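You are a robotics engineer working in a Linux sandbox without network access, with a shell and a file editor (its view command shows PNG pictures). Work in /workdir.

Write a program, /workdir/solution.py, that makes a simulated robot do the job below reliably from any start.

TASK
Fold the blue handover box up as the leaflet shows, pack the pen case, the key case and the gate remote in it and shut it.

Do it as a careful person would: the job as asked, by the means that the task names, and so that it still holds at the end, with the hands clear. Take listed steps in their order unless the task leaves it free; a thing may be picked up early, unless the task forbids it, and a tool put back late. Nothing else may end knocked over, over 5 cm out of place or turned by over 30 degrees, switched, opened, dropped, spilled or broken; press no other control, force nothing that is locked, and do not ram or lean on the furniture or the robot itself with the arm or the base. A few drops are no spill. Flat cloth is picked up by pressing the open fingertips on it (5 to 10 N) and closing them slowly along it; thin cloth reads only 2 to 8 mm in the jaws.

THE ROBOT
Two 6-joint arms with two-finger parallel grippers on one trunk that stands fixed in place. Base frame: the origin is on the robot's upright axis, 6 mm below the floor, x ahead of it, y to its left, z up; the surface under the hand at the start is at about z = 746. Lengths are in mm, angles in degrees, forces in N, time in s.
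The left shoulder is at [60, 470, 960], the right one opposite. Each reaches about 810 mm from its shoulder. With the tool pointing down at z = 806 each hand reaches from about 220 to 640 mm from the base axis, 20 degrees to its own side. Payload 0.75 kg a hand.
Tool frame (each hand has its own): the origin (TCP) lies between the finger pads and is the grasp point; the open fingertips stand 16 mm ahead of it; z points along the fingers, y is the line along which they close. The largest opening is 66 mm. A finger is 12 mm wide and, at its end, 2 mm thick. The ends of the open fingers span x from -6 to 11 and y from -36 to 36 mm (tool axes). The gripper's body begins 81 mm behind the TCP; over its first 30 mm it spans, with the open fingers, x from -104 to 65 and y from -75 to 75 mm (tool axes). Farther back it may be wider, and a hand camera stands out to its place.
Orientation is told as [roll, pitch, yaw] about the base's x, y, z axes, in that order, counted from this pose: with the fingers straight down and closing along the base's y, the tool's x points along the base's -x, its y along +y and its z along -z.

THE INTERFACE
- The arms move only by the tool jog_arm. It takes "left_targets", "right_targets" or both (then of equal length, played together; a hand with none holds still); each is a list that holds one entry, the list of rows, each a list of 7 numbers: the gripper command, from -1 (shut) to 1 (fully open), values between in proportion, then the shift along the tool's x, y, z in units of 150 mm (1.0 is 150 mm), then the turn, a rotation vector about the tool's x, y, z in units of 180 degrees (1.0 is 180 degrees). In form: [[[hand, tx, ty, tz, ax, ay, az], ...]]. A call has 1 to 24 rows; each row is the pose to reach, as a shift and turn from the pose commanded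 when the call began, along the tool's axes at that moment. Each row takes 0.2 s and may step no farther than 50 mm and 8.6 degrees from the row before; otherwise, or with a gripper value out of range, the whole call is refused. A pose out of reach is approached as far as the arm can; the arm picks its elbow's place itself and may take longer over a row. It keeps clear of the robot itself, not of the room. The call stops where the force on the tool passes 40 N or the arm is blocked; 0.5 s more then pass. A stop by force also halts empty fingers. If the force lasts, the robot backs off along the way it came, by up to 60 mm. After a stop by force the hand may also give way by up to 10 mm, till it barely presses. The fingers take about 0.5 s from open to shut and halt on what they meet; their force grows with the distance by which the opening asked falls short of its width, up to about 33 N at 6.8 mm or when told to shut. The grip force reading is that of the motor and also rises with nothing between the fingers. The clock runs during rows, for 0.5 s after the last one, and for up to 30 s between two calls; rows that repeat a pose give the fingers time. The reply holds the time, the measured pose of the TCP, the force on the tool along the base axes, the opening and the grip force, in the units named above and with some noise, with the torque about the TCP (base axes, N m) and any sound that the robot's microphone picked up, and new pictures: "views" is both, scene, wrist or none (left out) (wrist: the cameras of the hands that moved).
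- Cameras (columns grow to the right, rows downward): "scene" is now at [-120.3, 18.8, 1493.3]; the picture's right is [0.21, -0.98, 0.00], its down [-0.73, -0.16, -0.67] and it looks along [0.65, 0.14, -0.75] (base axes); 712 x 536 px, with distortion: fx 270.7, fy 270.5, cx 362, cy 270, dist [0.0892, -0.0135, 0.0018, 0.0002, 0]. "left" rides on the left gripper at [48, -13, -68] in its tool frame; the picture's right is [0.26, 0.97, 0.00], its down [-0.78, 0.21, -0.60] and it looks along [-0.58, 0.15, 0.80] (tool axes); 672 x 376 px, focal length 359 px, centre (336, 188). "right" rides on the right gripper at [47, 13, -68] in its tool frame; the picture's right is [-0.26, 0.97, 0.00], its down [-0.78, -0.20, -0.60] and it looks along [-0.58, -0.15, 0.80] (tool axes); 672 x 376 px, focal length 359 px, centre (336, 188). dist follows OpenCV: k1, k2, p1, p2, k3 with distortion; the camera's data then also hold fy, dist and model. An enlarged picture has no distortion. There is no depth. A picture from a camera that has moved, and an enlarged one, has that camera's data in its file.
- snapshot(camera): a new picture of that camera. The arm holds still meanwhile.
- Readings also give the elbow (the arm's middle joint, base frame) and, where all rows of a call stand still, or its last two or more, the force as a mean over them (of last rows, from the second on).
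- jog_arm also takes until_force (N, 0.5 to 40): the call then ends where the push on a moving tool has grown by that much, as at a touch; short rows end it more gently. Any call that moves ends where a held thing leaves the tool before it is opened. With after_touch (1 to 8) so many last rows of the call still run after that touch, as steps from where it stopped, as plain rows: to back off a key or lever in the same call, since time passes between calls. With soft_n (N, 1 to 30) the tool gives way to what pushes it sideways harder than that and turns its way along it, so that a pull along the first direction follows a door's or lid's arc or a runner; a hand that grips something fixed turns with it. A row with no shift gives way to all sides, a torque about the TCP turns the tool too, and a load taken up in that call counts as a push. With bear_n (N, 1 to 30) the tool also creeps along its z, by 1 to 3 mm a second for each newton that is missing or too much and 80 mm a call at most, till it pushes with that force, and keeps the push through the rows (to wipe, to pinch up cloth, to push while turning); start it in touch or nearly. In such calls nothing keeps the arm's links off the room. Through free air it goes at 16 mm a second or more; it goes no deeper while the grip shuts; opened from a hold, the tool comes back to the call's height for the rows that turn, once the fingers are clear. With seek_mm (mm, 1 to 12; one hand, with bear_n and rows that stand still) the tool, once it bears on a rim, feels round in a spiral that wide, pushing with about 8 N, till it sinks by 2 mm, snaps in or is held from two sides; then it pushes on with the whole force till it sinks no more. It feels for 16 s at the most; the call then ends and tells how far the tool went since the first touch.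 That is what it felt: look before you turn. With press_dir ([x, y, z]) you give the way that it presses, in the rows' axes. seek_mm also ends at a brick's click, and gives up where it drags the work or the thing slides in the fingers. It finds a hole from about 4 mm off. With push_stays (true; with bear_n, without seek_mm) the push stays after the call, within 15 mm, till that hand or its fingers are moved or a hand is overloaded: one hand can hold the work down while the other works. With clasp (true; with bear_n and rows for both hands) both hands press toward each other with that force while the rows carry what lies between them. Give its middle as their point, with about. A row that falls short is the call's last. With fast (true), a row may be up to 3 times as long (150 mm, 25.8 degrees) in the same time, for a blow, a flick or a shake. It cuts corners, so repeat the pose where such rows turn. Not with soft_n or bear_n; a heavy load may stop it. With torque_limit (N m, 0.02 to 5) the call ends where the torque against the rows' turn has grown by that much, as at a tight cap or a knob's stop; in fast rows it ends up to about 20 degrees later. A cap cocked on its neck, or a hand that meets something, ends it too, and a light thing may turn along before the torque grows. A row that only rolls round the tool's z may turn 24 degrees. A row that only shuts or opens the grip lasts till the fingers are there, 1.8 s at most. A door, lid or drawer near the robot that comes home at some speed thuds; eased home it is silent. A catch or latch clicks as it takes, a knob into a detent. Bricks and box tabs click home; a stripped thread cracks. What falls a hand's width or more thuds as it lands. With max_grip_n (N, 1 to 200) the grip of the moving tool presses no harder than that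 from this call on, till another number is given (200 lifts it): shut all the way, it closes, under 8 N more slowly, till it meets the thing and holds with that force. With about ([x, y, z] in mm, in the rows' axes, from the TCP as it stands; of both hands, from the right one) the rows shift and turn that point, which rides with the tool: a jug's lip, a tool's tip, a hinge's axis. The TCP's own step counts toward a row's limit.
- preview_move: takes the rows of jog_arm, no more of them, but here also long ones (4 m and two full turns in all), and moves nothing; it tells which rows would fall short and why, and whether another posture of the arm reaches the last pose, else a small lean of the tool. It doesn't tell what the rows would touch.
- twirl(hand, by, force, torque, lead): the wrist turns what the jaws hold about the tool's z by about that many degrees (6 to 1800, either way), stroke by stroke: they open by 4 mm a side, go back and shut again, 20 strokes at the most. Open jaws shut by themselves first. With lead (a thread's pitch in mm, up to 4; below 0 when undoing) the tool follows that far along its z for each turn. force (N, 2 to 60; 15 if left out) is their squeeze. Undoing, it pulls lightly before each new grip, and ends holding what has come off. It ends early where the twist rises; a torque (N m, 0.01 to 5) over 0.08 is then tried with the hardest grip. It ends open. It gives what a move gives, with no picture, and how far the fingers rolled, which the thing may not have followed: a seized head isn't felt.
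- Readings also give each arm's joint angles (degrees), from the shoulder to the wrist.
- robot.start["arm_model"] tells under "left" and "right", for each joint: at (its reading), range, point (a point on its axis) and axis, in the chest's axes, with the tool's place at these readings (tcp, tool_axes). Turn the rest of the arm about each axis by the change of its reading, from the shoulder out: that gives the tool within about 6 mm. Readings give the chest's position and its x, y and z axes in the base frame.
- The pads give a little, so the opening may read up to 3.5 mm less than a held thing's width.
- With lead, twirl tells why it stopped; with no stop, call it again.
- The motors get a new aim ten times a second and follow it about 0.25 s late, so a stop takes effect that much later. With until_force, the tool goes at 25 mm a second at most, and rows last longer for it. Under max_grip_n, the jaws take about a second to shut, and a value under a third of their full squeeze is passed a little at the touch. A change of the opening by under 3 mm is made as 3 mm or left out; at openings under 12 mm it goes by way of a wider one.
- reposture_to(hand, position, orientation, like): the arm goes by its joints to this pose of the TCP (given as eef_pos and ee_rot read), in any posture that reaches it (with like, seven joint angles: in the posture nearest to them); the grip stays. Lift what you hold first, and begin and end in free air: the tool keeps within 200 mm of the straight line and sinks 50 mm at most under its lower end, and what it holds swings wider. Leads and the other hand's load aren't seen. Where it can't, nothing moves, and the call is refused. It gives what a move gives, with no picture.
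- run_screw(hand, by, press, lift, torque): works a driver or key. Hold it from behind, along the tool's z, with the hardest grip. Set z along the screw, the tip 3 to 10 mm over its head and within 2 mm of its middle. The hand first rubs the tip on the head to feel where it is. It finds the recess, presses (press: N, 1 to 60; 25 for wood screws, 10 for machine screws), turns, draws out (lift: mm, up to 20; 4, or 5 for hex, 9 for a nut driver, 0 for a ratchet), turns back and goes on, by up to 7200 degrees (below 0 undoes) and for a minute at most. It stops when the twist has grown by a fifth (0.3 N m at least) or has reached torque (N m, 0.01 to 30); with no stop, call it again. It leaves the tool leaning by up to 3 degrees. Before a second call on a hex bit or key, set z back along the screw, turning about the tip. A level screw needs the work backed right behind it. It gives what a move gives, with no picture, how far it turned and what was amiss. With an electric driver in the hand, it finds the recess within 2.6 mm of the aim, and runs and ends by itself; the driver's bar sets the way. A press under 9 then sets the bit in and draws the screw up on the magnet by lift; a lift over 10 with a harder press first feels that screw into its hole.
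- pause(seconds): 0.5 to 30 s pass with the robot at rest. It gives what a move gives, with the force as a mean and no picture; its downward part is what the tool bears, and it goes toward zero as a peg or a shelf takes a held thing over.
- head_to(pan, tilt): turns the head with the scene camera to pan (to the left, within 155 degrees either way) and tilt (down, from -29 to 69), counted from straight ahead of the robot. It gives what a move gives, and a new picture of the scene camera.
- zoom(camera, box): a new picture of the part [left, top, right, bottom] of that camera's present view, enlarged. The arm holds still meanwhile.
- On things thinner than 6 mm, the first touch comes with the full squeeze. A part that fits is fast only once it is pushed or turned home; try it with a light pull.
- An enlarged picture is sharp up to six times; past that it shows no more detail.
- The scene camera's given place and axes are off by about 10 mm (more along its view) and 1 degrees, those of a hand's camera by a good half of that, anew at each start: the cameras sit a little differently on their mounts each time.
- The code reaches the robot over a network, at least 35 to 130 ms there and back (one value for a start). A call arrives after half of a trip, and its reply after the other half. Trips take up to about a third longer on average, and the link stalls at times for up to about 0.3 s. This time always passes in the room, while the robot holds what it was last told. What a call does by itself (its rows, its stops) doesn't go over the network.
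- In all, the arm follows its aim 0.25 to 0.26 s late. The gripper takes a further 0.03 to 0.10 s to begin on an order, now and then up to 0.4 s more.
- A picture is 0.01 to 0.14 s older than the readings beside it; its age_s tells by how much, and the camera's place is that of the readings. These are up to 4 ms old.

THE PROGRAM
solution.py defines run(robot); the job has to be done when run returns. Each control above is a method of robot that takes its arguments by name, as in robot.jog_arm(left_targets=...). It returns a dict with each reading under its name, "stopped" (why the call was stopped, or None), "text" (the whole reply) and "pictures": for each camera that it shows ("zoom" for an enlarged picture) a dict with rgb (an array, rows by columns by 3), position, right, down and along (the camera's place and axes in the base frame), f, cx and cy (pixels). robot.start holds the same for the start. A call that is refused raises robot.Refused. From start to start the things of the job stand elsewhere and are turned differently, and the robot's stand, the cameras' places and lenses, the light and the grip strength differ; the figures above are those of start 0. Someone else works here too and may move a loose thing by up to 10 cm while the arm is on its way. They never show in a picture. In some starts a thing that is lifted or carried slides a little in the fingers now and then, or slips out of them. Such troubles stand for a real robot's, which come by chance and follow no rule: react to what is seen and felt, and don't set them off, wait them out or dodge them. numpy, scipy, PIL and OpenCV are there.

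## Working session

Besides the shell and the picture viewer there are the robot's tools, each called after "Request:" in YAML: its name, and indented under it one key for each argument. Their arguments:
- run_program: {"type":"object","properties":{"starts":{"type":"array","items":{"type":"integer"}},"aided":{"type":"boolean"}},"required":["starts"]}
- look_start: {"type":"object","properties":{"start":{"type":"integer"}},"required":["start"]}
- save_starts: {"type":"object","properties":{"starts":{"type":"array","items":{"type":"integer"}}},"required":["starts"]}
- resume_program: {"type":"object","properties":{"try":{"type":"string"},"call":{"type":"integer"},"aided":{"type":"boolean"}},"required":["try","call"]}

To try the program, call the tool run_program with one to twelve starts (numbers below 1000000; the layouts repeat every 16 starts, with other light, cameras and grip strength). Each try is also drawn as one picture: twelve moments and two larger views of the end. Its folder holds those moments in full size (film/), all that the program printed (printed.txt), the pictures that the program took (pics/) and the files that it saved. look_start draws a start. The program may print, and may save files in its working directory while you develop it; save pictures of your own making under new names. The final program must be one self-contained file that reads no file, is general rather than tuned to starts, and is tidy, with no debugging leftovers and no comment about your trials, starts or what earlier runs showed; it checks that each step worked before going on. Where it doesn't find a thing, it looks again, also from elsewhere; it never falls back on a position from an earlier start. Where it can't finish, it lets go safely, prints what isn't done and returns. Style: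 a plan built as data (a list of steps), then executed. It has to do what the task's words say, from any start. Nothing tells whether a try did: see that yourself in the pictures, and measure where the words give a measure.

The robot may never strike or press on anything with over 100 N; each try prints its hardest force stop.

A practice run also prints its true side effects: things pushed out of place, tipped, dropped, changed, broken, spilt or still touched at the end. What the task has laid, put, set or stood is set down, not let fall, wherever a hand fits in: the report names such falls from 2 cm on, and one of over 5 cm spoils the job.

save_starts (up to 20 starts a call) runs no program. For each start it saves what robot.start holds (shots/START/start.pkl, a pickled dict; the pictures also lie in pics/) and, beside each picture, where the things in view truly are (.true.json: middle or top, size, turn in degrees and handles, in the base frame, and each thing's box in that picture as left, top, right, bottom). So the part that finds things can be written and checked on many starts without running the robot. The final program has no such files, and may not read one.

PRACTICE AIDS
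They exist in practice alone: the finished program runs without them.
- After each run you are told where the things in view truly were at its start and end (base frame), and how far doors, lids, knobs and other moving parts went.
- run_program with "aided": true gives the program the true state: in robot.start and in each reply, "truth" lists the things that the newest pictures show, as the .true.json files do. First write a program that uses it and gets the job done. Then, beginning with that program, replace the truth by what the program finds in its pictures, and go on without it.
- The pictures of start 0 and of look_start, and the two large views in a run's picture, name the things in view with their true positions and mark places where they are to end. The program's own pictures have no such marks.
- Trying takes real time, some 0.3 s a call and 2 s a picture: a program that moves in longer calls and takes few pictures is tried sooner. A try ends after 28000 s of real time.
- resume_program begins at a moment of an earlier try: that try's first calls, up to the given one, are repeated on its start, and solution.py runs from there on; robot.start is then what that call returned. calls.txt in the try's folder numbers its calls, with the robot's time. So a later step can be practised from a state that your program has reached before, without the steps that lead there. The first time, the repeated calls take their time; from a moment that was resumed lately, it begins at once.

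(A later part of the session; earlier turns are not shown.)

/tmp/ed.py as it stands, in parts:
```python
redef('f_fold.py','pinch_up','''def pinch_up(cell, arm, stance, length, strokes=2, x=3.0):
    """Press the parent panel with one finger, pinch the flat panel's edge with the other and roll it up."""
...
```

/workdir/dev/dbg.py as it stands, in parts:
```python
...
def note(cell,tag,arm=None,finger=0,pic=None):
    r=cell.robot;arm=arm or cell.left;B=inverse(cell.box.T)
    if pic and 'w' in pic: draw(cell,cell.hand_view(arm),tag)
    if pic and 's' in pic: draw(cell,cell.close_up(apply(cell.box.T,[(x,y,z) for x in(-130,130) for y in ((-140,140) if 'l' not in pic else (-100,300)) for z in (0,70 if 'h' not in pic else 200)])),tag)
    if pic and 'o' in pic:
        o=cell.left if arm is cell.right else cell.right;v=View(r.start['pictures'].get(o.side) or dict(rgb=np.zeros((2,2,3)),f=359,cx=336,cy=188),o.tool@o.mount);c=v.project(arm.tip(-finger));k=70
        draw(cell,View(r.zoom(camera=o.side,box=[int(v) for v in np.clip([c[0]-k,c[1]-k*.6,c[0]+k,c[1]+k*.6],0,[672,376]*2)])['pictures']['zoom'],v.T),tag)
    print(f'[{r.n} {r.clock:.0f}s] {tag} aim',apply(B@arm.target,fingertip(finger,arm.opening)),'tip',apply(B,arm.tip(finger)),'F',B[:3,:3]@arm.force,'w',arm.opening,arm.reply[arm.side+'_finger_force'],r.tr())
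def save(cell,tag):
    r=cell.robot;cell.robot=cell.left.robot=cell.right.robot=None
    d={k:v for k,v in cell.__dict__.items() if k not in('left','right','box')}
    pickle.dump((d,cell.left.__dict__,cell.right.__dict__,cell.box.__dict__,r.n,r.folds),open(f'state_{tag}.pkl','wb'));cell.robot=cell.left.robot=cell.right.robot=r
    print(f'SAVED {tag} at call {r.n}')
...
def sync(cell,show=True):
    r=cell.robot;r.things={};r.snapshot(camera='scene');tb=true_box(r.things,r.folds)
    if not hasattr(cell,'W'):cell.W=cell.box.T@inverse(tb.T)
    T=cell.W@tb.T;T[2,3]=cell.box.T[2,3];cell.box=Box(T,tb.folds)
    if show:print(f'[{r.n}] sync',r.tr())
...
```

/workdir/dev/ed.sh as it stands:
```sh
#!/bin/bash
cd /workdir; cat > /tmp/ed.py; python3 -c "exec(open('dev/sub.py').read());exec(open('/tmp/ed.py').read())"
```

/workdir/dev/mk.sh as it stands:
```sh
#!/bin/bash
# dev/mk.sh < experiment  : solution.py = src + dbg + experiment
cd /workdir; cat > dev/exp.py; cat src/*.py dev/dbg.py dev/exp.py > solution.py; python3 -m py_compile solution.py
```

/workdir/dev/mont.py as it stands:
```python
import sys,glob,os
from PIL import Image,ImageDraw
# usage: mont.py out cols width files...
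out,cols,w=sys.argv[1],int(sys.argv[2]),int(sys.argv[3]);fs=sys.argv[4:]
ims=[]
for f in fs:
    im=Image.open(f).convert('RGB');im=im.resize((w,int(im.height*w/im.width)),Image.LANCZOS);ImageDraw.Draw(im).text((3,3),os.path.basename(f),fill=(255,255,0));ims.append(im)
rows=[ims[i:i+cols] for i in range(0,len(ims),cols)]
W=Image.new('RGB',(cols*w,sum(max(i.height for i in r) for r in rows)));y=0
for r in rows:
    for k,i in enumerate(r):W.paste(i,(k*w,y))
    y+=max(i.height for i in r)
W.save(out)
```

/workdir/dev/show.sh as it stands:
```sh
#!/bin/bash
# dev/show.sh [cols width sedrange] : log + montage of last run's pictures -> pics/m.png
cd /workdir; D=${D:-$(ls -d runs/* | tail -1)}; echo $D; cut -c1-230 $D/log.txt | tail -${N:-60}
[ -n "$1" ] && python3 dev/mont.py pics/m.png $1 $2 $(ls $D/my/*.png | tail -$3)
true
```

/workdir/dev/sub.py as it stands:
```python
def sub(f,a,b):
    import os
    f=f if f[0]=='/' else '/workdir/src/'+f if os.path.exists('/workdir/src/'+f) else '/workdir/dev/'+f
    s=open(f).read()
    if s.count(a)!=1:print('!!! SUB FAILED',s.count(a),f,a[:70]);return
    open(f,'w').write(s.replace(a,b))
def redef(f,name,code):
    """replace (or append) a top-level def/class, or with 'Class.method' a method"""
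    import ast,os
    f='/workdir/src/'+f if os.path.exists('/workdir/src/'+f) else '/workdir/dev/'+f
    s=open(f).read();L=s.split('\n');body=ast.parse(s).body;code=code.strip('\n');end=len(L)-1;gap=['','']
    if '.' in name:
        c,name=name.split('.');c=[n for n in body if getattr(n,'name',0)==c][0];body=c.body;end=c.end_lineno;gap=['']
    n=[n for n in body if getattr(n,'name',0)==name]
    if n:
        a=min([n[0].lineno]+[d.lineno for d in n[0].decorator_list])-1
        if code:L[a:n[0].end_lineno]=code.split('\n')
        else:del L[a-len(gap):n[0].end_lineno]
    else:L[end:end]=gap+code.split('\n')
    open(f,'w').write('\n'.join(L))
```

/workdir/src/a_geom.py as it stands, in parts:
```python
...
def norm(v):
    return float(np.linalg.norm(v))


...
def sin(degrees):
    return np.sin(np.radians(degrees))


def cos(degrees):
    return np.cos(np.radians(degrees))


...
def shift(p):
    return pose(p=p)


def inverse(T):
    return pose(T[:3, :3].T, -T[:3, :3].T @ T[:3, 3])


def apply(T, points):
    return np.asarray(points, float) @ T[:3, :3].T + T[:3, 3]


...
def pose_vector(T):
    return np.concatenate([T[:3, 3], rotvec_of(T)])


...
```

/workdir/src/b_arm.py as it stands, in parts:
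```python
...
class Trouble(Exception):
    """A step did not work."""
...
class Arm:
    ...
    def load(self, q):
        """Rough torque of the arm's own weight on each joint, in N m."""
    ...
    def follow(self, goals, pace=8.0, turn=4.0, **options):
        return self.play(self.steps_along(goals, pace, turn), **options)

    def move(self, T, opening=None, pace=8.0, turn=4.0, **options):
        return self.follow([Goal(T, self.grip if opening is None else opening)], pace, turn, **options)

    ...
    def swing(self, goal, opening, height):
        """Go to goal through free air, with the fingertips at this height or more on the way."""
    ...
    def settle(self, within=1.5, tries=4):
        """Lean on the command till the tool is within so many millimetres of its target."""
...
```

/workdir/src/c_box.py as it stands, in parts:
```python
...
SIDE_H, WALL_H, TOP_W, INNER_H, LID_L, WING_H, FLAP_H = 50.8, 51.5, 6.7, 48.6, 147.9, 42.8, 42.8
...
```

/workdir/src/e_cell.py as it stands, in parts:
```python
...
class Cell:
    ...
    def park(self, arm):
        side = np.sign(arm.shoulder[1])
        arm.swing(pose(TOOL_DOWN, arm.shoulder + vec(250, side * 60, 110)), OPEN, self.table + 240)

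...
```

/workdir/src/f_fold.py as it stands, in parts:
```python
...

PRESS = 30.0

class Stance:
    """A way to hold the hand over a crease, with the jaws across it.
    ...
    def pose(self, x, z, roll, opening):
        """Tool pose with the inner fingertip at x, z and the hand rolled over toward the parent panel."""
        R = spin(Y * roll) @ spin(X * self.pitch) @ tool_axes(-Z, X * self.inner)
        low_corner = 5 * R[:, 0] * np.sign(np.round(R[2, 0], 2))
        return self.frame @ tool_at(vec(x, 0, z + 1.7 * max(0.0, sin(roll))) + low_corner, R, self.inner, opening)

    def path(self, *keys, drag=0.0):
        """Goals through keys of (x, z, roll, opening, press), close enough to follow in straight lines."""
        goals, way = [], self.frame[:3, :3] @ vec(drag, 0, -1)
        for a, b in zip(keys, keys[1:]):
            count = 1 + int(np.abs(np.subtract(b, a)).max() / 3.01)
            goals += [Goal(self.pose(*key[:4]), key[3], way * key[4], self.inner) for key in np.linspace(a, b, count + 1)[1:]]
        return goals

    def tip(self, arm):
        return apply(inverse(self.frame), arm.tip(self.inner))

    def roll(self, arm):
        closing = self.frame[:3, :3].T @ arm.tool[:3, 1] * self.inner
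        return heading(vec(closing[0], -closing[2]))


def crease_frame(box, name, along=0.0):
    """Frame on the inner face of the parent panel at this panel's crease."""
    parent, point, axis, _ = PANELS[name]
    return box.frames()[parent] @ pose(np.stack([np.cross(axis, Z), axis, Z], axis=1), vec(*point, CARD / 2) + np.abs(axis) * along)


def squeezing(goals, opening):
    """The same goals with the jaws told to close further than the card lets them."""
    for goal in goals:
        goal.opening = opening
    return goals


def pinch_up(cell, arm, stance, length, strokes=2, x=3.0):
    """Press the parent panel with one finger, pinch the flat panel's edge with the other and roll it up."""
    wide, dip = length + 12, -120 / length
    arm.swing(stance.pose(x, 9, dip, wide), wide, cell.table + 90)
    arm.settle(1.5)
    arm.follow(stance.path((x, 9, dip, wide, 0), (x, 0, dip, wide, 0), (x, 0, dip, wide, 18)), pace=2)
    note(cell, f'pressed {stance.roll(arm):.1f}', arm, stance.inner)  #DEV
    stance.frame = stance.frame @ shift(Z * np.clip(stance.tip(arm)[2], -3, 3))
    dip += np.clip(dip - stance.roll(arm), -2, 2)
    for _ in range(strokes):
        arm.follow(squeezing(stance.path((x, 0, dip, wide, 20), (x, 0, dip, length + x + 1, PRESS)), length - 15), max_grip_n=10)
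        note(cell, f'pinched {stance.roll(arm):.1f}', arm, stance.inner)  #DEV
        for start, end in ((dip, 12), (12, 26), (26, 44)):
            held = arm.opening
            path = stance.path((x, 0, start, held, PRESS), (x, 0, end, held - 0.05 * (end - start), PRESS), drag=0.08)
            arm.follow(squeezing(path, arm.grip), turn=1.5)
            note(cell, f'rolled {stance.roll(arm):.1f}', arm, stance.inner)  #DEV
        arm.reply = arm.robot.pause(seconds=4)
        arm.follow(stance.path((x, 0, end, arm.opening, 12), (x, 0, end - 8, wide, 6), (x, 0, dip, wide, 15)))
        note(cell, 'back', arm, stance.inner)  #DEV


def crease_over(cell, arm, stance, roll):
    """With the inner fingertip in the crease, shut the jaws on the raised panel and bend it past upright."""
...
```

```bash
cd /workdir && bash dev/show.sh 3 520 3 | sed 's/aim \[[^]]*\]//'
```

```text
runs/037_start0
[53] sync box[422, 279, 748],-5,t0 
[60 122s] pressed -2.0  tip [ 89.8 -20.6   2.3] F [-3.8  0.5 18. ] w 63.4 0.5 box[422, 279, 748],-5,t0 
[61 124s] pinched -2.1  tip [ 90.4 -20.5   2.6] F [ 7.4 -2.3 20.6] w 56.1 9.9 box[423, 279, 748],-5,t0 
[62 126s] rolled 10.5  tip [ 87.7 -19.9   2.5] F [-1.4  1.8 25.7] w 40.9 0.1 box[419, 279, 748],-5,t0 
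[63 129s] rolled 24.8  tip [ 86.5 -19.8   3.1] F [10.5 -3.6 20.8] w 35.6 0.0 box[418, 279, 748],-4,t0 
[64 133s] rolled 42.7  tip [ 85.3 -19.2   3.2] F [ 5.4  0.6 31.4] w 34.3 0.0 box[418, 279, 748],-4,t0 
[67 143s] back  tip [ 87.8 -21.    2.6] F [-7.   1.3 13. ] w 63.4 1.2 box[418, 279, 748],-4,t0 
[68 145s] pinched -2.3  tip [ 89.7 -21.    2.4] F [ 1.4 -1.3 22.5] w 54.5 8.7 box[420, 278, 748],-4,t0 R=0.5
[69 147s] rolled 11.4  tip [ 87.1 -20.3   2.6] F [ 9.8 -2.7 21.6] w 53.1 8.8 box[417, 278, 748],-4,t0 R=14.8
[70 150s] rolled 23.9  tip [ 86.1 -20.1   2.9] F [ 3.5 -1.3 22.7] w 35.6 0.1 box[415, 278, 748],-3,t0 R=2.3
[71 154s] rolled 42.4  tip [ 83.9 -19.6   3.1] F [-1.   1.2 35.3] w 33.3 0.1 box[414, 278, 748],-3,t0 R=2.3
[74 165s] back  tip [ 87.9 -21.8   2.4] F [-5.7  1.8 10.5] w 63.0 1.0 box[415, 277, 748],-3,t0 R=2.3
[75 170s] shut  tip [ 91.2 -19.7   2.6] F [ 8.3 -3.3  7.4] w 0.0 23.6 box[408, 281, 748],-4,t0 
[77 183s] over 47.2  tip [ 86.  -19.5   2.5] F [ 1.3 -0.1  8.4] w 0.0 23.2 box[405, 281, 748],-4,t0 
[81] sync box[405, 281, 748],-4,t0 R=1.9 RB=0.6
[82 192s] done  tip [117.1 -25.7  76.1] F [ 0.7 -1.1 -3.5] w 27.1 0.0 box[405, 281, 748],-4,t0 R=1.9 RB=0.6
[83] sync box[405, 281, 748],-4,t0 R=1.9 RB=0.6
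[89 203s] pressed -2.7  tip [-89.3  -0.6   2. ] F [ 1.1 -0.9 15. ] w 63.4 1.2 box[405, 281, 748],-4,t0 R=1.9 RB~0.6
[90 205s] pinched -1.7  tip [-90.8  -0.1   2. ] F [-3.1  2.6 27.2] w 54.1 8.7 box[403, 281, 748],-4,t0 L=0.3 R=1.9 RB~0.6
[91 207s] rolled 11.3  tip [-90.6  -0.5   2.5] F [-9.6  1.1 28.1] w 53.5 9.7 box[404, 281, 748],-4,t0 L=14.4 R=1.9 RB~0.6
[92 210s] rolled 23.9  tip [-92.4  -0.2   2.7] F [-1.7 -1.7 19.5] w 36.3 0.0 box[402, 281, 748],-4,t0 L=1.9 R=1.9 RB~0.6
[93 214s] rolled 42.2  tip [-91.5  -0.5   3.1] F [-12.5  -0.4  35.4] w 32.0 0.0 box[403, 281, 748],-4,t0 L=1.9 R=1.9 RB~0.6
[96 224s] back  tip [-88.7   0.1   2.2] F [ 5.4 -1.7  4.6] w 63.0 1.7 box[406, 281, 748],-4,t0 L=1.9 R=2.0 RB~0.6
[97 226s] pinched -1.8  tip [-91.6   0.3   2.1] F [-3.2  3.4 29.6] w 53.1 8.8 box[404, 281, 748],-4,t0 L=2.3 R=2.0 RB~0.6
[98 228s] rolled 11.5  tip [-91.3   0.1   2.4] F [-9.6  1.7 30.4] w 52.5 8.9 box[404, 281, 748],-4,t0 L=16.5 R=2.0 RB~0.6
[99 231s] rolled 24.6  tip [-90.8  -0.2   2.7] F [-10.3  -0.2  32.1] w 51.8 8.8 box[404, 280, 748],-4,t0 L=30.3 R=2.0 RB~0.6
[100 236s] rolled 42.1  tip [-89.8  -0.2   3.4] F [-12.4  -1.4  36. ] w 50.5 8.9 box[404, 280, 748],-5,t0 L=48.7 R=2.0 RB~0.6
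[102 244s] back  tip [-89.2   0.2   2.1] F [ 4.8 -1.4  8.1] w 63.7 1.0 box[406, 280, 748],-5,t0 L=24.4 R=2.0 RB~0.6
  TXT 103 stopped in row 10 (left hand): the force on the tool passed its limit at 40 N (the readings are from after the stop); the commanded pose is now the measured one
[103 247s] shut  tip [-97.7  -2.6   5.7] F [-2.2 -0.1  8.6] w 36.3 10.1 box[407, 280, 748],-4,t0 L=29.2 R=2.0 RB~0.6
  TXT 104 stopped in row 6 (left hand): the force on the tool passed its limit at 43 N (the readings are from after the stop); the commanded pose is now the measured one
[105 258s] over 2.2  tip [-78.3  -8.7  11.1] F [ 2.4 -0.5  3.9] w 28.4 5.9 box[435, 275, 748],-3,t0 L=30.2 R=2.1 RB~0.6
  TXT 106 stopped in row 6 (left hand): the force on the tool passed its limit at 40 N (the readings are from after the stop); the commanded pose is now the measured one
[108] sync box[459, 277, 748],0,t0 L=20.8 R=2.1 RB~0.6
[109 262s] done  tip [-137.4   -1.2   91.1] F [ 0.4 -1.  -2.7] w 0.0 26.0 box[459, 277, 748],0,t0 L=20.8 R=2.1 RB~0.6
[112] sync box[459, 277, 748],0,t0 L=20.8 R~2.1 RB=0.5
[113 268s] sides  tip [-154.5  264.3  305.1] F [4.  1.4 1.8] w 66.0 0.0 box[459, 277, 748],0,t0 L=20.8 R~2.1 RB=0.5
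SAVED sides at call 113
```

```bash
cd /workdir
bash dev/mk.sh <<'E'
@experiment
def run(robot):
  cell=load(robot,'036_start0/state_moved.pkl');a,b=cell.left,cell.right;arm=a
  for name,al,length in ((('side',1),-20,SIDE_H),(('side',-1),0,SIDE_H)):
    sync(cell)
    stance=Stance(crease_frame(cell.box,name,al),0,-name[1]);P=27
    x, wide, dip = 7, length + 14, -3.2*50/length
    arm.swing(stance.pose(x, 9, dip, wide), wide, cell.table + 90)
    arm.settle(1.5)
    arm.follow(stance.path((x, 9, dip, wide, 0), (x, 0, dip, wide, 0), (x, 0, dip, wide, 18)), pace=2)
    N=lambda t:note(cell, f'{t} {stance.roll(arm):.1f} o{apply(inverse(stance.frame),arm.tip(-stance.inner))[::2]}', arm, stance.inner)
    N('pressed')
    stance.frame = stance.frame @ shift(Z * np.clip(stance.tip(arm)[2], -3, 3))
    dip += np.clip(dip - stance.roll(arm), -2, 2)
    arm.follow(stance.path((x, 0, dip, wide, 20), (x, 0, dip, length + x, P)));N('near')
    arm.follow(squeezing(stance.path((x, 0, dip, length+x, P), (x, 0, 0, length + 4, P),drag=.15),length-.5));N('sq')
    r=0
    for r1,g in ((4,.5),(8,.5),(12,4),(16,4),(22,8),(30,8),(44,8)):
        w=arm.opening
        arm.follow(squeezing(stance.path((x, 0, r, w, P), (x, 0, r1, w, P),drag=.15), length-g),turn=1.5);r=r1;N('roll')
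    arm.reply = arm.robot.pause(seconds=4)
    x=4
    arm.follow(stance.path((x, 0, r, arm.opening, 12), (x, 0, r - 8, wide-6, 6), (x, 0, 0, wide-6, 15)));N('back')
    arm.follow(squeezing(stance.path((x, 0, 0, wide-6, 15), (x, 0, 0, length*.9, 22)),length*.8));N('sq2')
    w=arm.opening
    arm.follow(squeezing(stance.path((x, 0, 0, w, 22), (x, 0, 44, w-2, 18)),arm.grip));N('roll2')
    arm.reply = arm.robot.pause(seconds=3)
    arm.follow(stance.path((x, 0, 44, arm.opening, 12), (x, 0, 30, length, 6), (x, 0, 0, length, 15)));N('back')
    crease_over(cell,arm,stance,48)
    sync(cell);note(cell,'done',arm,0,'s')
  cell.park(arm);sync(cell);note(cell,'sides',arm,0,'sl')
  save(cell,'sides')
E
```

```text
(no output)
```

Request:
resume_program:
  try: "036_start0"
  call: 52
  aided: true

```text
start 0: the program ran to its end; ended at 262 s after 60 calls; force stops 1, the hardest at 48 N; side effects: none; picture: runs/038_start0/film.png
truly, at the start (base frame, mm): blue handover box middle [463.0, 194.0, 748.0], turned -6.0 degrees; pen case middle [538.0, -149.0, 761.0], turned -81.0 degrees; blue handover box inside top [464.0, 196.0, 749.0], turned -6.0 degrees; key case middle [408.0, -139.0, 761.0], turned -78.0 degrees; gate remote middle [477.0, -176.0, 760.0], turned -90.0 degrees; blue handover box left front ear middle [333.0, 103.0, 748.0], turned to -0.0 degrees (shut 90.0, open 0.0); blue handover box left side middle [344.0, 207.0, 748.0], turned to 0.0 degrees (shut 90.0, open 0.0); handover goods tray middle [475.0, -156.0, 751.0], turned -83.0 degrees; blue handover box front wall middle [452.0, 90.0, 748.0], turned to -0.0 degrees (shut 90.0, open 0.0); blue handover box wall top middle [449.0, 61.0, 748.0], turned to -0.0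 degrees (shut 90.0, open 0.0); blue handover box left back ear middle [356.0, 311.0, 748.0], turned to 0.0 degrees (shut 90.0, open 0.0); blue handover box inner wall middle [446.0, 33.0, 748.0], turned to -0.0 degrees (shut 90.0, open 0.0); blue handover box back wall middle [475.0, 298.0, 748.0], turned to -0.0 degrees (shut 90.0, open 0.0); blue handover box right front ear middle [571.0, 77.0, 748.0], turned to -0.0 degrees (shut 90.0, open 0.0); blue handover box right side middle [582.0, 181.0, 748.0], turned to 0.0 degrees (shut 90.0, open 0.0); blue handover box left lid wing middle [377.0, 412.0, 748.0], turned to 0.0 degrees (shut 90.0, open 0.0)
truly, at the end (base frame, mm): blue handover box middle [444.0, 272.0, 748.0], turned -2.0 degrees; blue handover box inside top [444.0, 274.0, 750.0], turned -2.0 degrees; gate remote middle [477.0, -176.0, 760.0], turned -90.0 degrees; blue handover box left lid wing middle [341.0, 483.0, 748.0], turned to 0.0 degrees (shut 90.0, open 0.0); blue handover box lid flap middle [453.0, 571.0, 748.0], turned to 0.0 degrees (shut 90.0, open 0.0); blue handover box lid middle [450.0, 476.0, 748.0], turned to -0.0 degrees (shut 90.0, open 0.0); blue handover box left back ear middle [328.0, 380.0, 748.0], turned to 0.1 degrees (shut 90.0, open 0.0); blue handover box back wall middle [447.0, 377.0, 748.0], turned to 0.0 degrees (shut 90.0, open 0.0); blue handover box right lid wing middle [559.0, 476.0, 748.0], turned to 0.2 degrees (shut 90.0, open 0.0); blue handover box left side middle [325.0, 276.0, 748.0], turned to -0.0 degrees (shut 90.0, open 0.0); blue handover box right back ear middle [567.0, 373.0, 749.0], turned to 0.2 degrees (shut 90.0, open 0.0)
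truly, parts that move: blue handover box left front ear turns from 90 (shut) to 0 (open) degrees: -0 at the start, -0 to -0 on the way, 0 at the end; blue handover box left side turns from 90 (shut) to 0 (open) degrees: 0 at the start, 0 to 11.8 on the way, -0 at the end; blue handover box front wall turns from 90 (shut) to 0 (open) degrees: -0 at the start, -0 to 0.3 on the way, 0 at the end; blue handover box wall top turns from 90 (shut) to 0 (open) degrees: -0 at the start, -0 to -0 on the way, -0 at the end; blue handover box left back ear turns from 90 (shut) to 0 (open) degrees: 0 at the start, 0 to 0.1 on the way, 0.1 at the end; blue handover box inner wall turns from 90 (shut) to 0 (open) degrees: -0 at the start, -0 to -0 on the way, -0 at the end; blue handover box back wall turns from 90 (shut) to 0 (open) degrees: -0 at the start, -0 to -0 on the way, 0 at the end; blue handover box right front ear turns from 90 (shut) to 0 (open) degrees: -0 at the start, -0 to 0.1 on the way, 0 at the end
```

```bash
cd /workdir && bash dev/show.sh 3 520 3 | sed 's/aim \[[^]]*\]//'
```

```text
runs/038_start0
[53] sync box[422, 279, 748],-5,t0 
[58 120s] pressed -2.5 o[-61.1  -1.7]  tip [ 89.8 -21.    2.6] F [-4.2  0.7 19.5] w 65.3 0.1 box[422, 279, 748],-5,t0 
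[59 122s] near -2.4 o[-55.3  -2.4]  tip [ 92.9 -20.7   2.5] F [12.4 -3.5 17.4] w 56.4 0.0 box[425, 279, 748],-5,t0 
[60 123s] sq 0.3 o[-48.    0.2]  tip [ 89.9 -19.3   2.5] F [13.4 -2.7 21.4] w 52.1 5.8 box[418, 280, 748],-5,t0 R=2.7
[61 124s] roll 4.1 o[-44.6   3.9]  tip [ 87.  -18.8   2.8] F [13.6 -1.6 22. ] w 51.8 4.7 box[415, 280, 748],-4,t0 R=6.5
[62 126s] roll 7.4 o[-42.9   6.8]  tip [ 85.8 -18.5   2.8] F [11.7 -1.4 21.5] w 51.5 3.3 box[414, 280, 748],-4,t0 R=10.0
[63 127s] roll 11.3 o[-42.1  10.2]  tip [ 85.9 -18.6   2.8] F [12.3 -3.  23. ] w 51.2 16.3 box[414, 280, 748],-4,t0 R=13.9
[64 129s] roll 15.4 o[-41.   14.1]  tip [ 85.6 -18.4   3. ] F [14.6 -2.  21.3] w 51.2 15.6 box[414, 280, 748],-4,t0 R=18.1
[65 130s] roll 20.9 o[-32.5  15.6]  tip [ 86.4 -18.5   2.9] F [10.7 -1.  20. ] w 42.9 0.1 box[411, 281, 748],-5,t0 R=0.3 F=0.3
[66 132s] roll 29.1 o[-27.4  21. ]  tip [ 84.5 -18.5   3. ] F [ 9.9 -2.  23. ] w 42.2 0.1 box[409, 281, 748],-4,t0 R=0.6 F=0.3
[67 135s] roll 42.9 o[-19.8  28.7]  tip [ 83.3 -18.2   3. ] F [-1.4  2.7 34.9] w 41.6 0.1 box[408, 281, 748],-4,t0 R=0.6 F=0.3
[69 143s] back 0.7 o[-54.8   0.5]  tip [ 90.7 -20.6   2.4] F [-3.3  0.5 14.7] w 58.1 0.0 box[415, 282, 748],-6,t0 R=1.5 F=0.3
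[70 145s] sq2 0.6 o[-42.9   0.4]  tip [ 96.6 -20.4   2.5] F [ 8.9 -2.5 15.6] w 40.3 0.1 box[417, 281, 748],-5,t0 
[71 149s] roll2 43.4 o[-24.2  27.5]  tip [ 89.7 -19.5   3. ] F [-4.1  1.  23.3] w 39.3 0.1 box[412, 281, 748],-4,t0 
[73 156s] back 0.1 o[-47.9   0.1]  tip [ 90.7 -20.2   2.5] F [-3.   0.6 14.5] w 51.2 0.0 box[412, 281, 748],-4,t0 
[74 160s] shut  tip [ 94.2 -19.9   2.5] F [ 9.7 -2.3  9.8] w 0.0 26.1 box[411, 281, 748],-4,t0 
[76 173s] over 47.9  tip [ 90.2 -19.6   2.5] F [ 2.   0.6 10.6] w 0.0 26.1 box[408, 281, 748],-4,t0 
[80] sync box[424, 274, 748],-2,t0 R=2.0
[81 182s] done  tip [ 96.2 -22.2  72.7] F [ 1.  -0.2 -2.9] w 27.4 0.1 box[424, 274, 748],-2,t0 R=2.0
[82] sync box[424, 274, 748],-2,t0 R=2.0
[84 190s] pressed -3.1 o[-58.3  -2.9]  tip [-87.1   0.    2.2] F [-0.3  1.2 25.6] w 65.3 0.0 box[424, 274, 748],-2,t0 R=2.0
[85 191s] near -2.9 o[-51.9  -3.2]  tip [-88.2   0.2   2. ] F [-4.9  3.2 29.6] w 57.8 0.1 box[423, 274, 748],-2,t0 R=2.0
[86 193s] sq 0.0 o[-50.7  -0.2]  tip [-88.9   0.1   2. ] F [-8.8  0.9 29.2] w 55.8 19.0 box[422, 274, 748],-2,t0 L=3.3 R=2.0
[87 194s] roll 3.7 o[-50.2   3.6]  tip [-88.5   0.1   2.2] F [-8.9  1.9 26.3] w 55.8 18.6 box[422, 274, 748],-2,t0 L=7.6 R=2.0
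[88 195s] roll 7.5 o[-49.5   7.3]  tip [-88.6   0.1   2.3] F [-9.9  1.1 28.6] w 55.4 18.5 box[423, 274, 748],-2,t0 L=11.8 R=2.0
  TXT 89 stopped in row 2 (left hand): the force on the tool passed its limit at 48 N (the readings are from after the stop); the commanded pose is now the measured one
[89 196s] roll 7.8 o[-48.7   7.4]  tip [-90.1  -0.1   2.4] F [-1.9  1.8  6.6] w 53.1 0.1 box[427, 274, 748],-2,t0 R=2.1
[90 198s] roll 15.1 o[-39.4  12.2]  tip [-89.4   2.5   2.5] F [-7.7  1.3 20.2] w 45.5 0.1 box[426, 274, 748],-2,t0 R=2.1
[91 200s] roll 20.8 o[-32.6  14.9]  tip [-88.9   2.3   2.8] F [-9.   1.7 21.6] w 40.3 0.0 box[426, 274, 748],-2,t0 R=2.1
[92 202s] roll 28.9 o[-29.1  19.5]  tip [-88.7   2.3   2.8] F [-13.4   1.9  27.1] w 39.3 0.1 box[427, 274, 748],-2,t0 R=2.1
[93 204s] roll 42.3 o[-21.5  26.6]  tip [-87.1   2.3   3.1] F [-15.1   0.8  29.3] w 38.3 0.0 box[428, 273, 748],-3,t0 R=2.1
[95 214s] back 0.0 o[-54.2  -0.1]  tip [-88.8   1.4   2.1] F [ 4.8 -0.6  4.3] w 59.4 0.5 box[430, 273, 748],-3,t0 R=2.1
[96 215s] sq2 0.4 o[-44.3   0.1]  tip [-98.7   1.4   2.1] F [-6.3  4.  20.1] w 39.6 0.0 box[427, 272, 748],-3,t0 R=2.1
[97 219s] roll2 42.9 o[-25.8  27. ]  tip [-91.9   0.1   3.4] F [-10.2   1.   16.8] w 38.0 0.0 box[432, 271, 748],-3,t0 R=2.1
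[99 226s] back 0.0 o[-45.5   0.1]  tip [-88.3   0.3   2.3] F [ 4.7 -2.3  2.6] w 51.2 0.6 box[437, 272, 748],-2,t0 R=2.1
[100 230s] shut  tip [-94.4  -0.3   2.3] F [-6.3  2.1  7.2] w 0.0 25.3 box[439, 271, 748],-2,t0 R=2.1
[102 244s] over 46.4  tip [-85.6   0.9   3. ] F [-5.   2.2  6.3] w 0.0 24.5 box[444, 272, 748],-2,t0 R=2.1
[106] sync box[444, 272, 748],-2,t0 R=2.1
[107 253s] done  tip [-116.9    1.6   79. ] F [-0.9 -0.8 -4.2] w 27.1 0.0 box[444, 272, 748],-2,t0 R=2.1
[110] sync box[444, 272, 748],-2,t0 R~2.1
[111 260s] sides  tip [-146.1  266.6  300.9] F [2.9 1.  0. ] w 66.0 0.1 box[444, 272, 748],-2,t0 R~2.1
SAVED sides at call 111
```

```bash
cd /workdir
bash dev/ed.sh <<'E'
redef('f_fold.py','pinch_up','''def pinch_up(cell, arm, stance, length):
    """Press the parent panel with one finger, pinch the flat panel's edge with the other and roll it up."""
    x, wide, dip = 5.0, length + 13, -150 / length
    arm.swing(stance.pose(x, 9, dip, wide), wide, cell.table + 90)
    arm.settle(1.5)
    arm.follow(stance.path((x, 9, dip, wide, 0), (x, 0, dip, wide, 0), (x, 0, dip, wide, 18)), pace=2)
    N=lambda t:note(cell, f'{t} {stance.roll(arm):.1f}', arm, stance.inner)  #DEV
    N('pressed')  #DEV
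    stance.frame = stance.frame @ shift(Z * np.clip(stance.tip(arm)[2], -3, 3))
    dip += np.clip(dip - stance.roll(arm), -2, 2)
    for _ in range(4):
        arm.follow(squeezing(stance.path((x, 0, dip, wide, 20), (x, 0, dip, length + x, PRESS)), length - 0.5), max_grip_n=12)
        N('pinched')  #DEV
        for start, end, short, squeeze in ((dip, 6, 0.5, 12), (6, 26, 4, 17), (26, 44, 4, 17)):
            path = stance.path((x, 0, start, arm.opening, PRESS), (x, 0, end, arm.opening, PRESS), drag=0.15)
            arm.follow(squeezing(path, length - short), turn=1.5, max_grip_n=squeeze)
            N('rolled')  #DEV
            held = arm.opening > length - 2.5
            if not held:
                break
        arm.reply = arm.robot.pause(seconds=4 if held else 0.5)
        arm.follow(stance.path((x, 0, end, arm.opening, 12), (x, 0, end - 8, wide, 6), (x, 0, dip, wide, 15)))
        N('back')  #DEV
        if held:
            break
    else:
        raise Trouble("the panel's edge kept slipping off the finger")
    arm.follow(squeezing(stance.path((4, 0, dip, wide, 15), (4, 0, 0, 0.9 * length, 22)), 0.8 * length))
    N('sq2')  #DEV
    arm.follow(squeezing(stance.path((4, 0, 0, arm.opening, 22), (4, 0, 44, arm.opening - 2, 18)), arm.grip))
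    N('roll2')  #DEV
    arm.reply = arm.robot.pause(seconds=3)
    arm.follow(stance.path((4, 0, 44, arm.opening, 12), (4, 0, 30, length, 6), (4, 0, 0, length, 15)))
    N('back2')  #DEV
''')
sub('f_fold.py','PRESS = 30.0','PRESS = 26.0')
E
bash dev/mk.sh <<'E'
@experiment
def run(robot):
  cell=load(robot,'036_start0/state_moved.pkl');a,b=cell.left,cell.right;arm=a
  for name,al in ((('side',1),-20),(('side',-1),0)):
    sync(cell)
    stance=Stance(crease_frame(cell.box,name,al),0,-name[1])
    pinch_up(cell,arm,stance,SIDE_H)
    crease_over(cell,arm,stance,48)
    sync(cell);note(cell,'done',arm,0,'s')
  cell.park(arm);sync(cell);note(cell,'sides',arm,0,'sl')
  save(cell,'sides')
E
```

```text
(no output)
```

Request:
resume_program:
  try: "036_start0"
  call: 52
  aided: true

```text
start 0: the program ran to its end; ended at 171 s after 29 calls; force stops 0; side effects: none; picture: runs/039_start0/film.png
truly, at the start (base frame, mm): blue handover box middle [463.0, 194.0, 748.0], turned -6.0 degrees; pen case middle [538.0, -149.0, 761.0], turned -81.0 degrees; blue handover box inside top [464.0, 196.0, 749.0], turned -6.0 degrees; key case middle [408.0, -139.0, 761.0], turned -78.0 degrees; gate remote middle [477.0, -176.0, 760.0], turned -90.0 degrees; blue handover box left front ear middle [333.0, 103.0, 748.0], turned to -0.0 degrees (shut 90.0, open 0.0); blue handover box left side middle [344.0, 207.0, 748.0], turned to 0.0 degrees (shut 90.0, open 0.0); handover goods tray middle [475.0, -156.0, 751.0], turned -83.0 degrees; blue handover box front wall middle [452.0, 90.0, 748.0], turned to -0.0 degrees (shut 90.0, open 0.0); blue handover box wall top middle [449.0, 61.0, 748.0], turned to -0.0 degrees (shut 90.0, open 0.0);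 blue handover box left back ear middle [356.0, 311.0, 748.0], turned to 0.0 degrees (shut 90.0, open 0.0); blue handover box inner wall middle [446.0, 33.0, 748.0], turned to -0.0 degrees (shut 90.0, open 0.0); blue handover box back wall middle [475.0, 298.0, 748.0], turned to -0.0 degrees (shut 90.0, open 0.0); blue handover box right front ear middle [571.0, 77.0, 748.0], turned to -0.0 degrees (shut 90.0, open 0.0); blue handover box right side middle [582.0, 181.0, 748.0], turned to 0.0 degrees (shut 90.0, open 0.0); blue handover box left lid wing middle [377.0, 412.0, 748.0], turned to 0.0 degrees (shut 90.0, open 0.0)
truly, at the end (base frame, mm): blue handover box middle [398.0, 275.0, 748.0], turned -2.0 degrees; blue handover box inside top [398.0, 277.0, 749.0], turned -2.0 degrees; gate remote middle [477.0, -176.0, 760.0], turned -90.0 degrees; blue handover box right side middle [518.0, 270.0, 748.0], turned to 0.0 degrees (shut 90.0, open 0.0); blue handover box right front ear middle [513.0, 165.0, 748.0], turned to 0.1 degrees (shut 90.0, open 0.0); blue handover box right back ear middle [522.0, 374.0, 748.0], turned to 0.1 degrees (shut 90.0, open 0.0); blue handover box front wall middle [394.0, 171.0, 748.0], turned to 0.0 degrees (shut 90.0, open 0.0); blue handover box back wall middle [403.0, 380.0, 748.0], turned to -0.0 degrees (shut 90.0, open 0.0); blue handover box lid middle [407.0, 479.0, 748.0], turned to 0.0 degrees (shut 90.0, open 0.0); handover goods tray middle [475.0, -156.0, 751.0], turned -83.0 degrees
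truly, parts that move: blue handover box left front ear turns from 90 (shut) to 0 (open) degrees: -0 at the start, -0 to -0 on the way, 0 at the end; blue handover box left side turns from 90 (shut) to 0 (open) degrees: 0 at the start, 0 to 0 on the way, 0 at the end; blue handover box front wall turns from 90 (shut) to 0 (open) degrees: -0 at the start, -0 to 0.1 on the way, 0 at the end; blue handover box wall top turns from 90 (shut) to 0 (open) degrees: -0 at the start, -0 to -0 on the way, -0 at the end; blue handover box left back ear turns from 90 (shut) to 0 (open) degrees: 0 at the start, 0 to 0 on the way, 0 at the end; blue handover box inner wall turns from 90 (shut) to 0 (open) degrees: -0 at the start, -0 to -0 on the way, -0 at the end; blue handover box back wall turns from 90 (shut) to 0 (open) degrees: -0 at the start, -0 to -0 on the way, -0 at the end; blue handover box right front ear turns from 90 (shut) to 0 (open) degrees: -0 at the start, -0 to 0.1 on the way, 0.1 at the end
```

```bash
cd /workdir && bash dev/show.sh 3 520 3 | sed 's/aim \[[^]]*\]//'
```

```text
runs/039_start0
[53] sync box[422, 279, 748],-5,t0 
[60 122s] pressed -2.5  tip [ 88.  -18.7   2.5] F [-5.5  1.5 17.6] w 65.3 0.1 box[422, 279, 748],-5,t0 
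[61 123s] pinched -2.2  tip [ 90.1 -18.6   2.6] F [ 5.5 -2.1 16.5] w 57.8 9.7 box[424, 279, 748],-5,t0 R=0.5
[62 126s] rolled 5.5  tip [ 87.1 -17.7   2.7] F [ 9.9 -0.6 17.1] w 56.1 9.6 box[420, 279, 748],-5,t0 R=9.0
[63 129s] rolled 24.5  tip [ 84.4 -17.8   3. ] F [ 8.6 -1.  16.5] w 45.2 0.1 box[415, 280, 748],-5,t0 
[65 134s] back -3.2  tip [ 87.1 -20.7   3.2] F [-9.5  3.1 12.8] w 63.4 0.1 box[416, 278, 748],-5,t0 
[66 135s] pinched -2.7  tip [ 92.5 -20.7   2.5] F [ 5.8 -3.  17.8] w 50.2 0.0 box[416, 278, 748],-5,t0 
[67 137s] rolled 5.3  tip [ 84.8 -19.7   2.5] F [ 8.4 -0.7 17.9] w 49.2 0.2 box[409, 279, 748],-5,t0 
[68 141s] rolled 24.6  tip [ 82.  -18.5   2.5] F [ 8.7 -0.6 17.6] w 44.2 0.1 box[407, 279, 748],-5,t0 
[70 146s] back -3.2  tip [ 85.2 -22.8   3.1] F [-10.8   2.9  13.3] w 63.4 0.0 box[409, 277, 748],-4,t0 
[71 147s] pinched -2.9  tip [ 90.6 -22.7   2.2] F [ 1.8 -1.5 19.3] w 51.2 1.3 box[409, 277, 748],-4,t0 
[72 149s] rolled 5.6  tip [ 85.8 -21.5   2.6] F [11.3 -1.8 16.2] w 49.5 0.2 box[405, 278, 748],-4,t0 
[73 152s] rolled 24.6  tip [ 82.1 -21.1   3.1] F [ 8.4 -2.  19.6] w 44.6 0.0 box[401, 277, 748],-3,t0 
[75 157s] back -3.2  tip [ 86.6 -22.6   3.2] F [-10.8   2.4  13.5] w 62.7 0.1 box[404, 276, 748],-3,t0 
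[76 158s] pinched -2.9  tip [ 91.7 -22.2   2.5] F [ 6.6 -3.8 17. ] w 50.2 0.2 box[405, 276, 748],-3,t0 
[77 161s] rolled 5.5  tip [ 84.8 -20.7   2.5] F [ 9.9 -1.5 17. ] w 49.2 0.1 box[398, 277, 748],-3,t0 
[78 164s] rolled 24.7  tip [ 82.3 -20.5   3. ] F [10.1 -1.7 17.8] w 45.2 0.2 box[396, 277, 748],-2,t0 
[80 169s] back -3.0  tip [ 86.2 -21.9   3.1] F [-10.    2.1  13.1] w 63.0 0.1 box[398, 275, 748],-2,t0 
Traceback (most recent call last):
  File "solution.py", line 891, in run
    try: f(robot)
         ~^^^^^^^
  File "solution.py", line 920, in run
    pinch_up(cell,arm,stance,SIDE_H)
    ~~~~~~~~^^^^^^^^^^^^^^^^^^^^^^^^
  File "solution.py", line 800, in pinch_up
    raise Trouble("the panel's edge kept slipping off the finger")
<run_path>.Trouble: the panel's edge kept slipping off the finger
ls: cannot access 'runs/039_start0/my/*.png': No such file or directory
Traceback (most recent call last):
AttributeError: '_idat' object has no attribute 'fileno'

During handling of the above exception, another exception occurred:

Traceback (most recent call last):
  File "/workdir/dev/mont.py", line 13, in <module>
    W.save(out)
    ~~~~~~^^^^^
ValueError: cannot write empty image
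```

```bash
cd /workdir
sed -i 's|^\[ -n "\$1" \] && python3|[ -n "$1" ] \&\& [ -d $D/my ] \&\& python3|' dev/show.sh
bash dev/ed.sh <<'E'
redef('f_fold.py','pinch_up','''def straddle(cell, arm, stance, x, dip, wide):
    """Set the inner fingertip down on the parent panel, with the other finger beyond the panel's edge."""
    above = stance.pose(x, 8, dip, wide)
    if norm(pose_vector(inverse(above) @ arm.target)) < 25:
        arm.move(above, wide)
    else:
        arm.swing(above, wide, cell.table + 90)
    arm.settle(1.5)
    arm.follow(stance.path((x, 8, dip, wide, 0), (x, 0, dip, wide, 0), (x, 0, dip, wide, 18)), pace=2)
    stance.frame = stance.frame @ shift(Z * np.clip(stance.tip(arm)[2], -3, 3))
    note(cell, f'pressed {stance.roll(arm):.1f}', arm, stance.inner)  #DEV


def pinch_up(cell, arm, stance, length, rest):
    """Press the parent panel with one finger, pinch the panel's edge with the other and roll it up."""
    span = length * (cos(rest) - 0.09 * sin(rest))
    x, dip = 5.0, -115 / length * (rest < 6)
    wide = span + x + 8
    roll, turn, wait = (15, 1, 8) if rest < 1.5 else (25, 1.5, 5) if rest < 7 else (44, 3, 3)
    straddle(cell, arm, stance, x, dip, wide)
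    N=lambda t:note(cell, f'{t} {stance.roll(arm):.1f}', arm, stance.inner)  #DEV
    dip += np.clip(dip - stance.roll(arm), -1, 2)
    arm.follow(stance.path((x, 0, dip, wide, 18), (x, 0, dip, wide, PRESS))
               + squeezing(stance.path((x, 0, dip, wide, PRESS), (x, 0, dip, span + x, PRESS)), span - 3.5), max_grip_n=15)
    N('pinched')  #DEV
    arm.follow(squeezing(stance.path((x, 0, dip, arm.opening, PRESS), (x, 0, roll, arm.opening, PRESS - roll / 6), drag=0.12), arm.grip), turn=turn)
    N('rolled')  #DEV
    arm.reply = arm.robot.pause(seconds=wait)
    N('held')  #DEV
    arm.follow(stance.path((x, 0, roll, arm.opening, 15), (x, 0, roll / 2, arm.opening, 12), (x, 0, 0, wide, 3), (x, 0, 0, wide, 0), (x, 8, 0, wide, 0)))
''')
redef('f_fold.py','crease_over','''def crease_over(cell, arm, stance, length, rest, roll):
    """With the inner fingertip in the crease, shut the jaws on the raised panel and bend it past upright."""
    straddle(cell, arm, stance, 5, 0, length * cos(rest) + 15)
    arm.follow(stance.path((5, 0, 0, arm.grip, 15), (5, 0, 0, 0, 15)), max_grip_n=200)
    note(cell, 'shut', arm, stance.inner)  #DEV
    arm.follow(stance.path((5, 0, 0, 0, 15), (5, 0, roll, 0, 10)))
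    arm.reply = arm.robot.pause(seconds=9)
    note(cell, f'over {stance.roll(arm):.1f}', arm, stance.inner)  #DEV
    arm.follow(stance.path((5, 0, roll, 0, 10), (5, 0, 0, 0, 3), (5, 0, -3, 24, 0), (9, 12, -3, 28, 0)))
    arm.move(shift(Z * 60) @ arm.target, pace=12)
''')
sub('f_fold.py','PRESS = 26.0','PRESS = 29.0')
E
bash dev/mk.sh <<'E'
@experiment
def run(robot):
  cell=load(robot,'036_start0/state_moved.pkl');a,b=cell.left,cell.right;arm=a
  for name,al in ((('side',1),0),(('side',-1),0)):
    for k in range(7):
      sync(cell);rest=cell.box.folds[name]
      stance=Stance(crease_frame(cell.box,name,al),0,-name[1])
      if rest>32:break
      pinch_up(cell,arm,stance,SIDE_H,rest)
    else: return
    crease_over(cell,arm,stance,SIDE_H,rest,48)
    sync(cell);note(cell,'done',arm,0,'s')
  cell.park(arm);sync(cell);note(cell,'sides',arm,0,'sl')
  save(cell,'sides')
E
```

```text
(no output)
```

Request:
resume_program:
  try: "036_start0"
  call: 52
  aided: true

```text
start 0: the program ran to its end; ended at 392 s after 112 calls; force stops 3, the hardest at 59 N; side effects: none; picture: runs/040_start0/film.png
truly, at the start (base frame, mm): blue handover box middle [463.0, 194.0, 748.0], turned -6.0 degrees; pen case middle [538.0, -149.0, 761.0], turned -81.0 degrees; blue handover box inside top [464.0, 196.0, 749.0], turned -6.0 degrees; key case middle [408.0, -139.0, 761.0], turned -78.0 degrees; gate remote middle [477.0, -176.0, 760.0], turned -90.0 degrees; blue handover box left front ear middle [333.0, 103.0, 748.0], turned to -0.0 degrees (shut 90.0, open 0.0); blue handover box left side middle [344.0, 207.0, 748.0], turned to 0.0 degrees (shut 90.0, open 0.0); handover goods tray middle [475.0, -156.0, 751.0], turned -83.0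 degrees; blue handover box front wall middle [452.0, 90.0, 748.0], turned to -0.0 degrees (shut 90.0, open 0.0); blue handover box wall top middle [449.0, 61.0, 748.0], turned to -0.0 degrees (shut 90.0, open 0.0); blue handover box left back ear middle [356.0, 311.0, 748.0], turned to 0.0 degrees (shut 90.0, open 0.0); blue handover box inner wall middle [446.0, 33.0, 748.0], turned to -0.0 degrees (shut 90.0, open 0.0); blue handover box back wall middle [475.0, 298.0, 748.0], turned to -0.0 degrees (shut 90.0, open 0.0); blue handover box right front ear middle [571.0, 77.0, 748.0], turned to -0.0 degrees (shut 90.0, open 0.0); blue handover box right side middle [582.0, 181.0, 748.0], turned to 0.0 degrees (shut 90.0, open 0.0); blue handover box left lid wing middle [377.0, 412.0, 748.0], turned to 0.0 degrees (shut 90.0, open 0.0)
truly, at the end (base frame, mm): blue handover box middle [428.0, 274.0, 748.0], turned 1.0 degrees; blue handover box inside top [428.0, 276.0, 750.0], turned 1.0 degrees; gate remote middle [477.0, -176.0, 760.0], turned -90.0 degrees; blue handover box left lid wing middle [315.0, 479.0, 748.0], turned to 0.1 degrees (shut 90.0, open 0.0); blue handover box left back ear middle [325.0, 376.0, 773.0], turned to 0.5 degrees (shut 90.0, open 0.0); blue handover box lid flap middle [422.0, 573.0, 748.0], turned to 0.0 degrees (shut 90.0, open 0.0); blue handover box lid middle [424.0, 478.0, 748.0], turned to 0.0 degrees (shut 90.0, open 0.0); blue handover box back wall middle [426.0, 379.0, 748.0], turned to -0.0 degrees (shut 90.0, open 0.0); blue handover box right lid wing middle [533.0, 484.0, 748.0], turned to 0.4 degrees (shut 90.0, open 0.0); blue handover box right back ear middle [525.0, 380.0, 773.0], turned to -1.1 degrees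 (shut 90.0, open 0.0); blue handover box left side middle [327.0, 272.0, 773.0], turned to 74.4 degrees (shut 90.0, open 0.0)
truly, parts that move: blue handover box left front ear turns from 90 (shut) to 0 (open) degrees: -0 at the start, -0 to 0.2 on the way, 0.2 at the end; blue handover box left side turns from 90 (shut) to 0 (open) degrees: 0 at the start, 0 to 127.7 on the way, 74.4 at the end; blue handover box front wall turns from 90 (shut) to 0 (open) degrees: -0 at the start, -0 to 0.5 on the way, 0.1 at the end; blue handover box wall top turns from 90 (shut) to 0 (open) degrees: -0 at the start, -0 to -0 on the way, -0 at the end; blue handover box left back ear turns from 90 (shut) to 0 (open) degrees: 0 at the start, 0 to 0.5 on the way, 0.5 at the end; blue handover box inner wall turns from 90 (shut) to 0 (open) degrees: -0 at the start, -0 to -0 on the way, -0 at the end; blue handover box back wall turns from 90 (shut) to 0 (open) degrees: -0 at the start, -0 to 0.1 on the way, -0 at the end; blue handover box right front ear turns from 90 (shut) to 0 (open) degrees: -0 at the start, -2.4 to -0 on the way, -1 at the end
```

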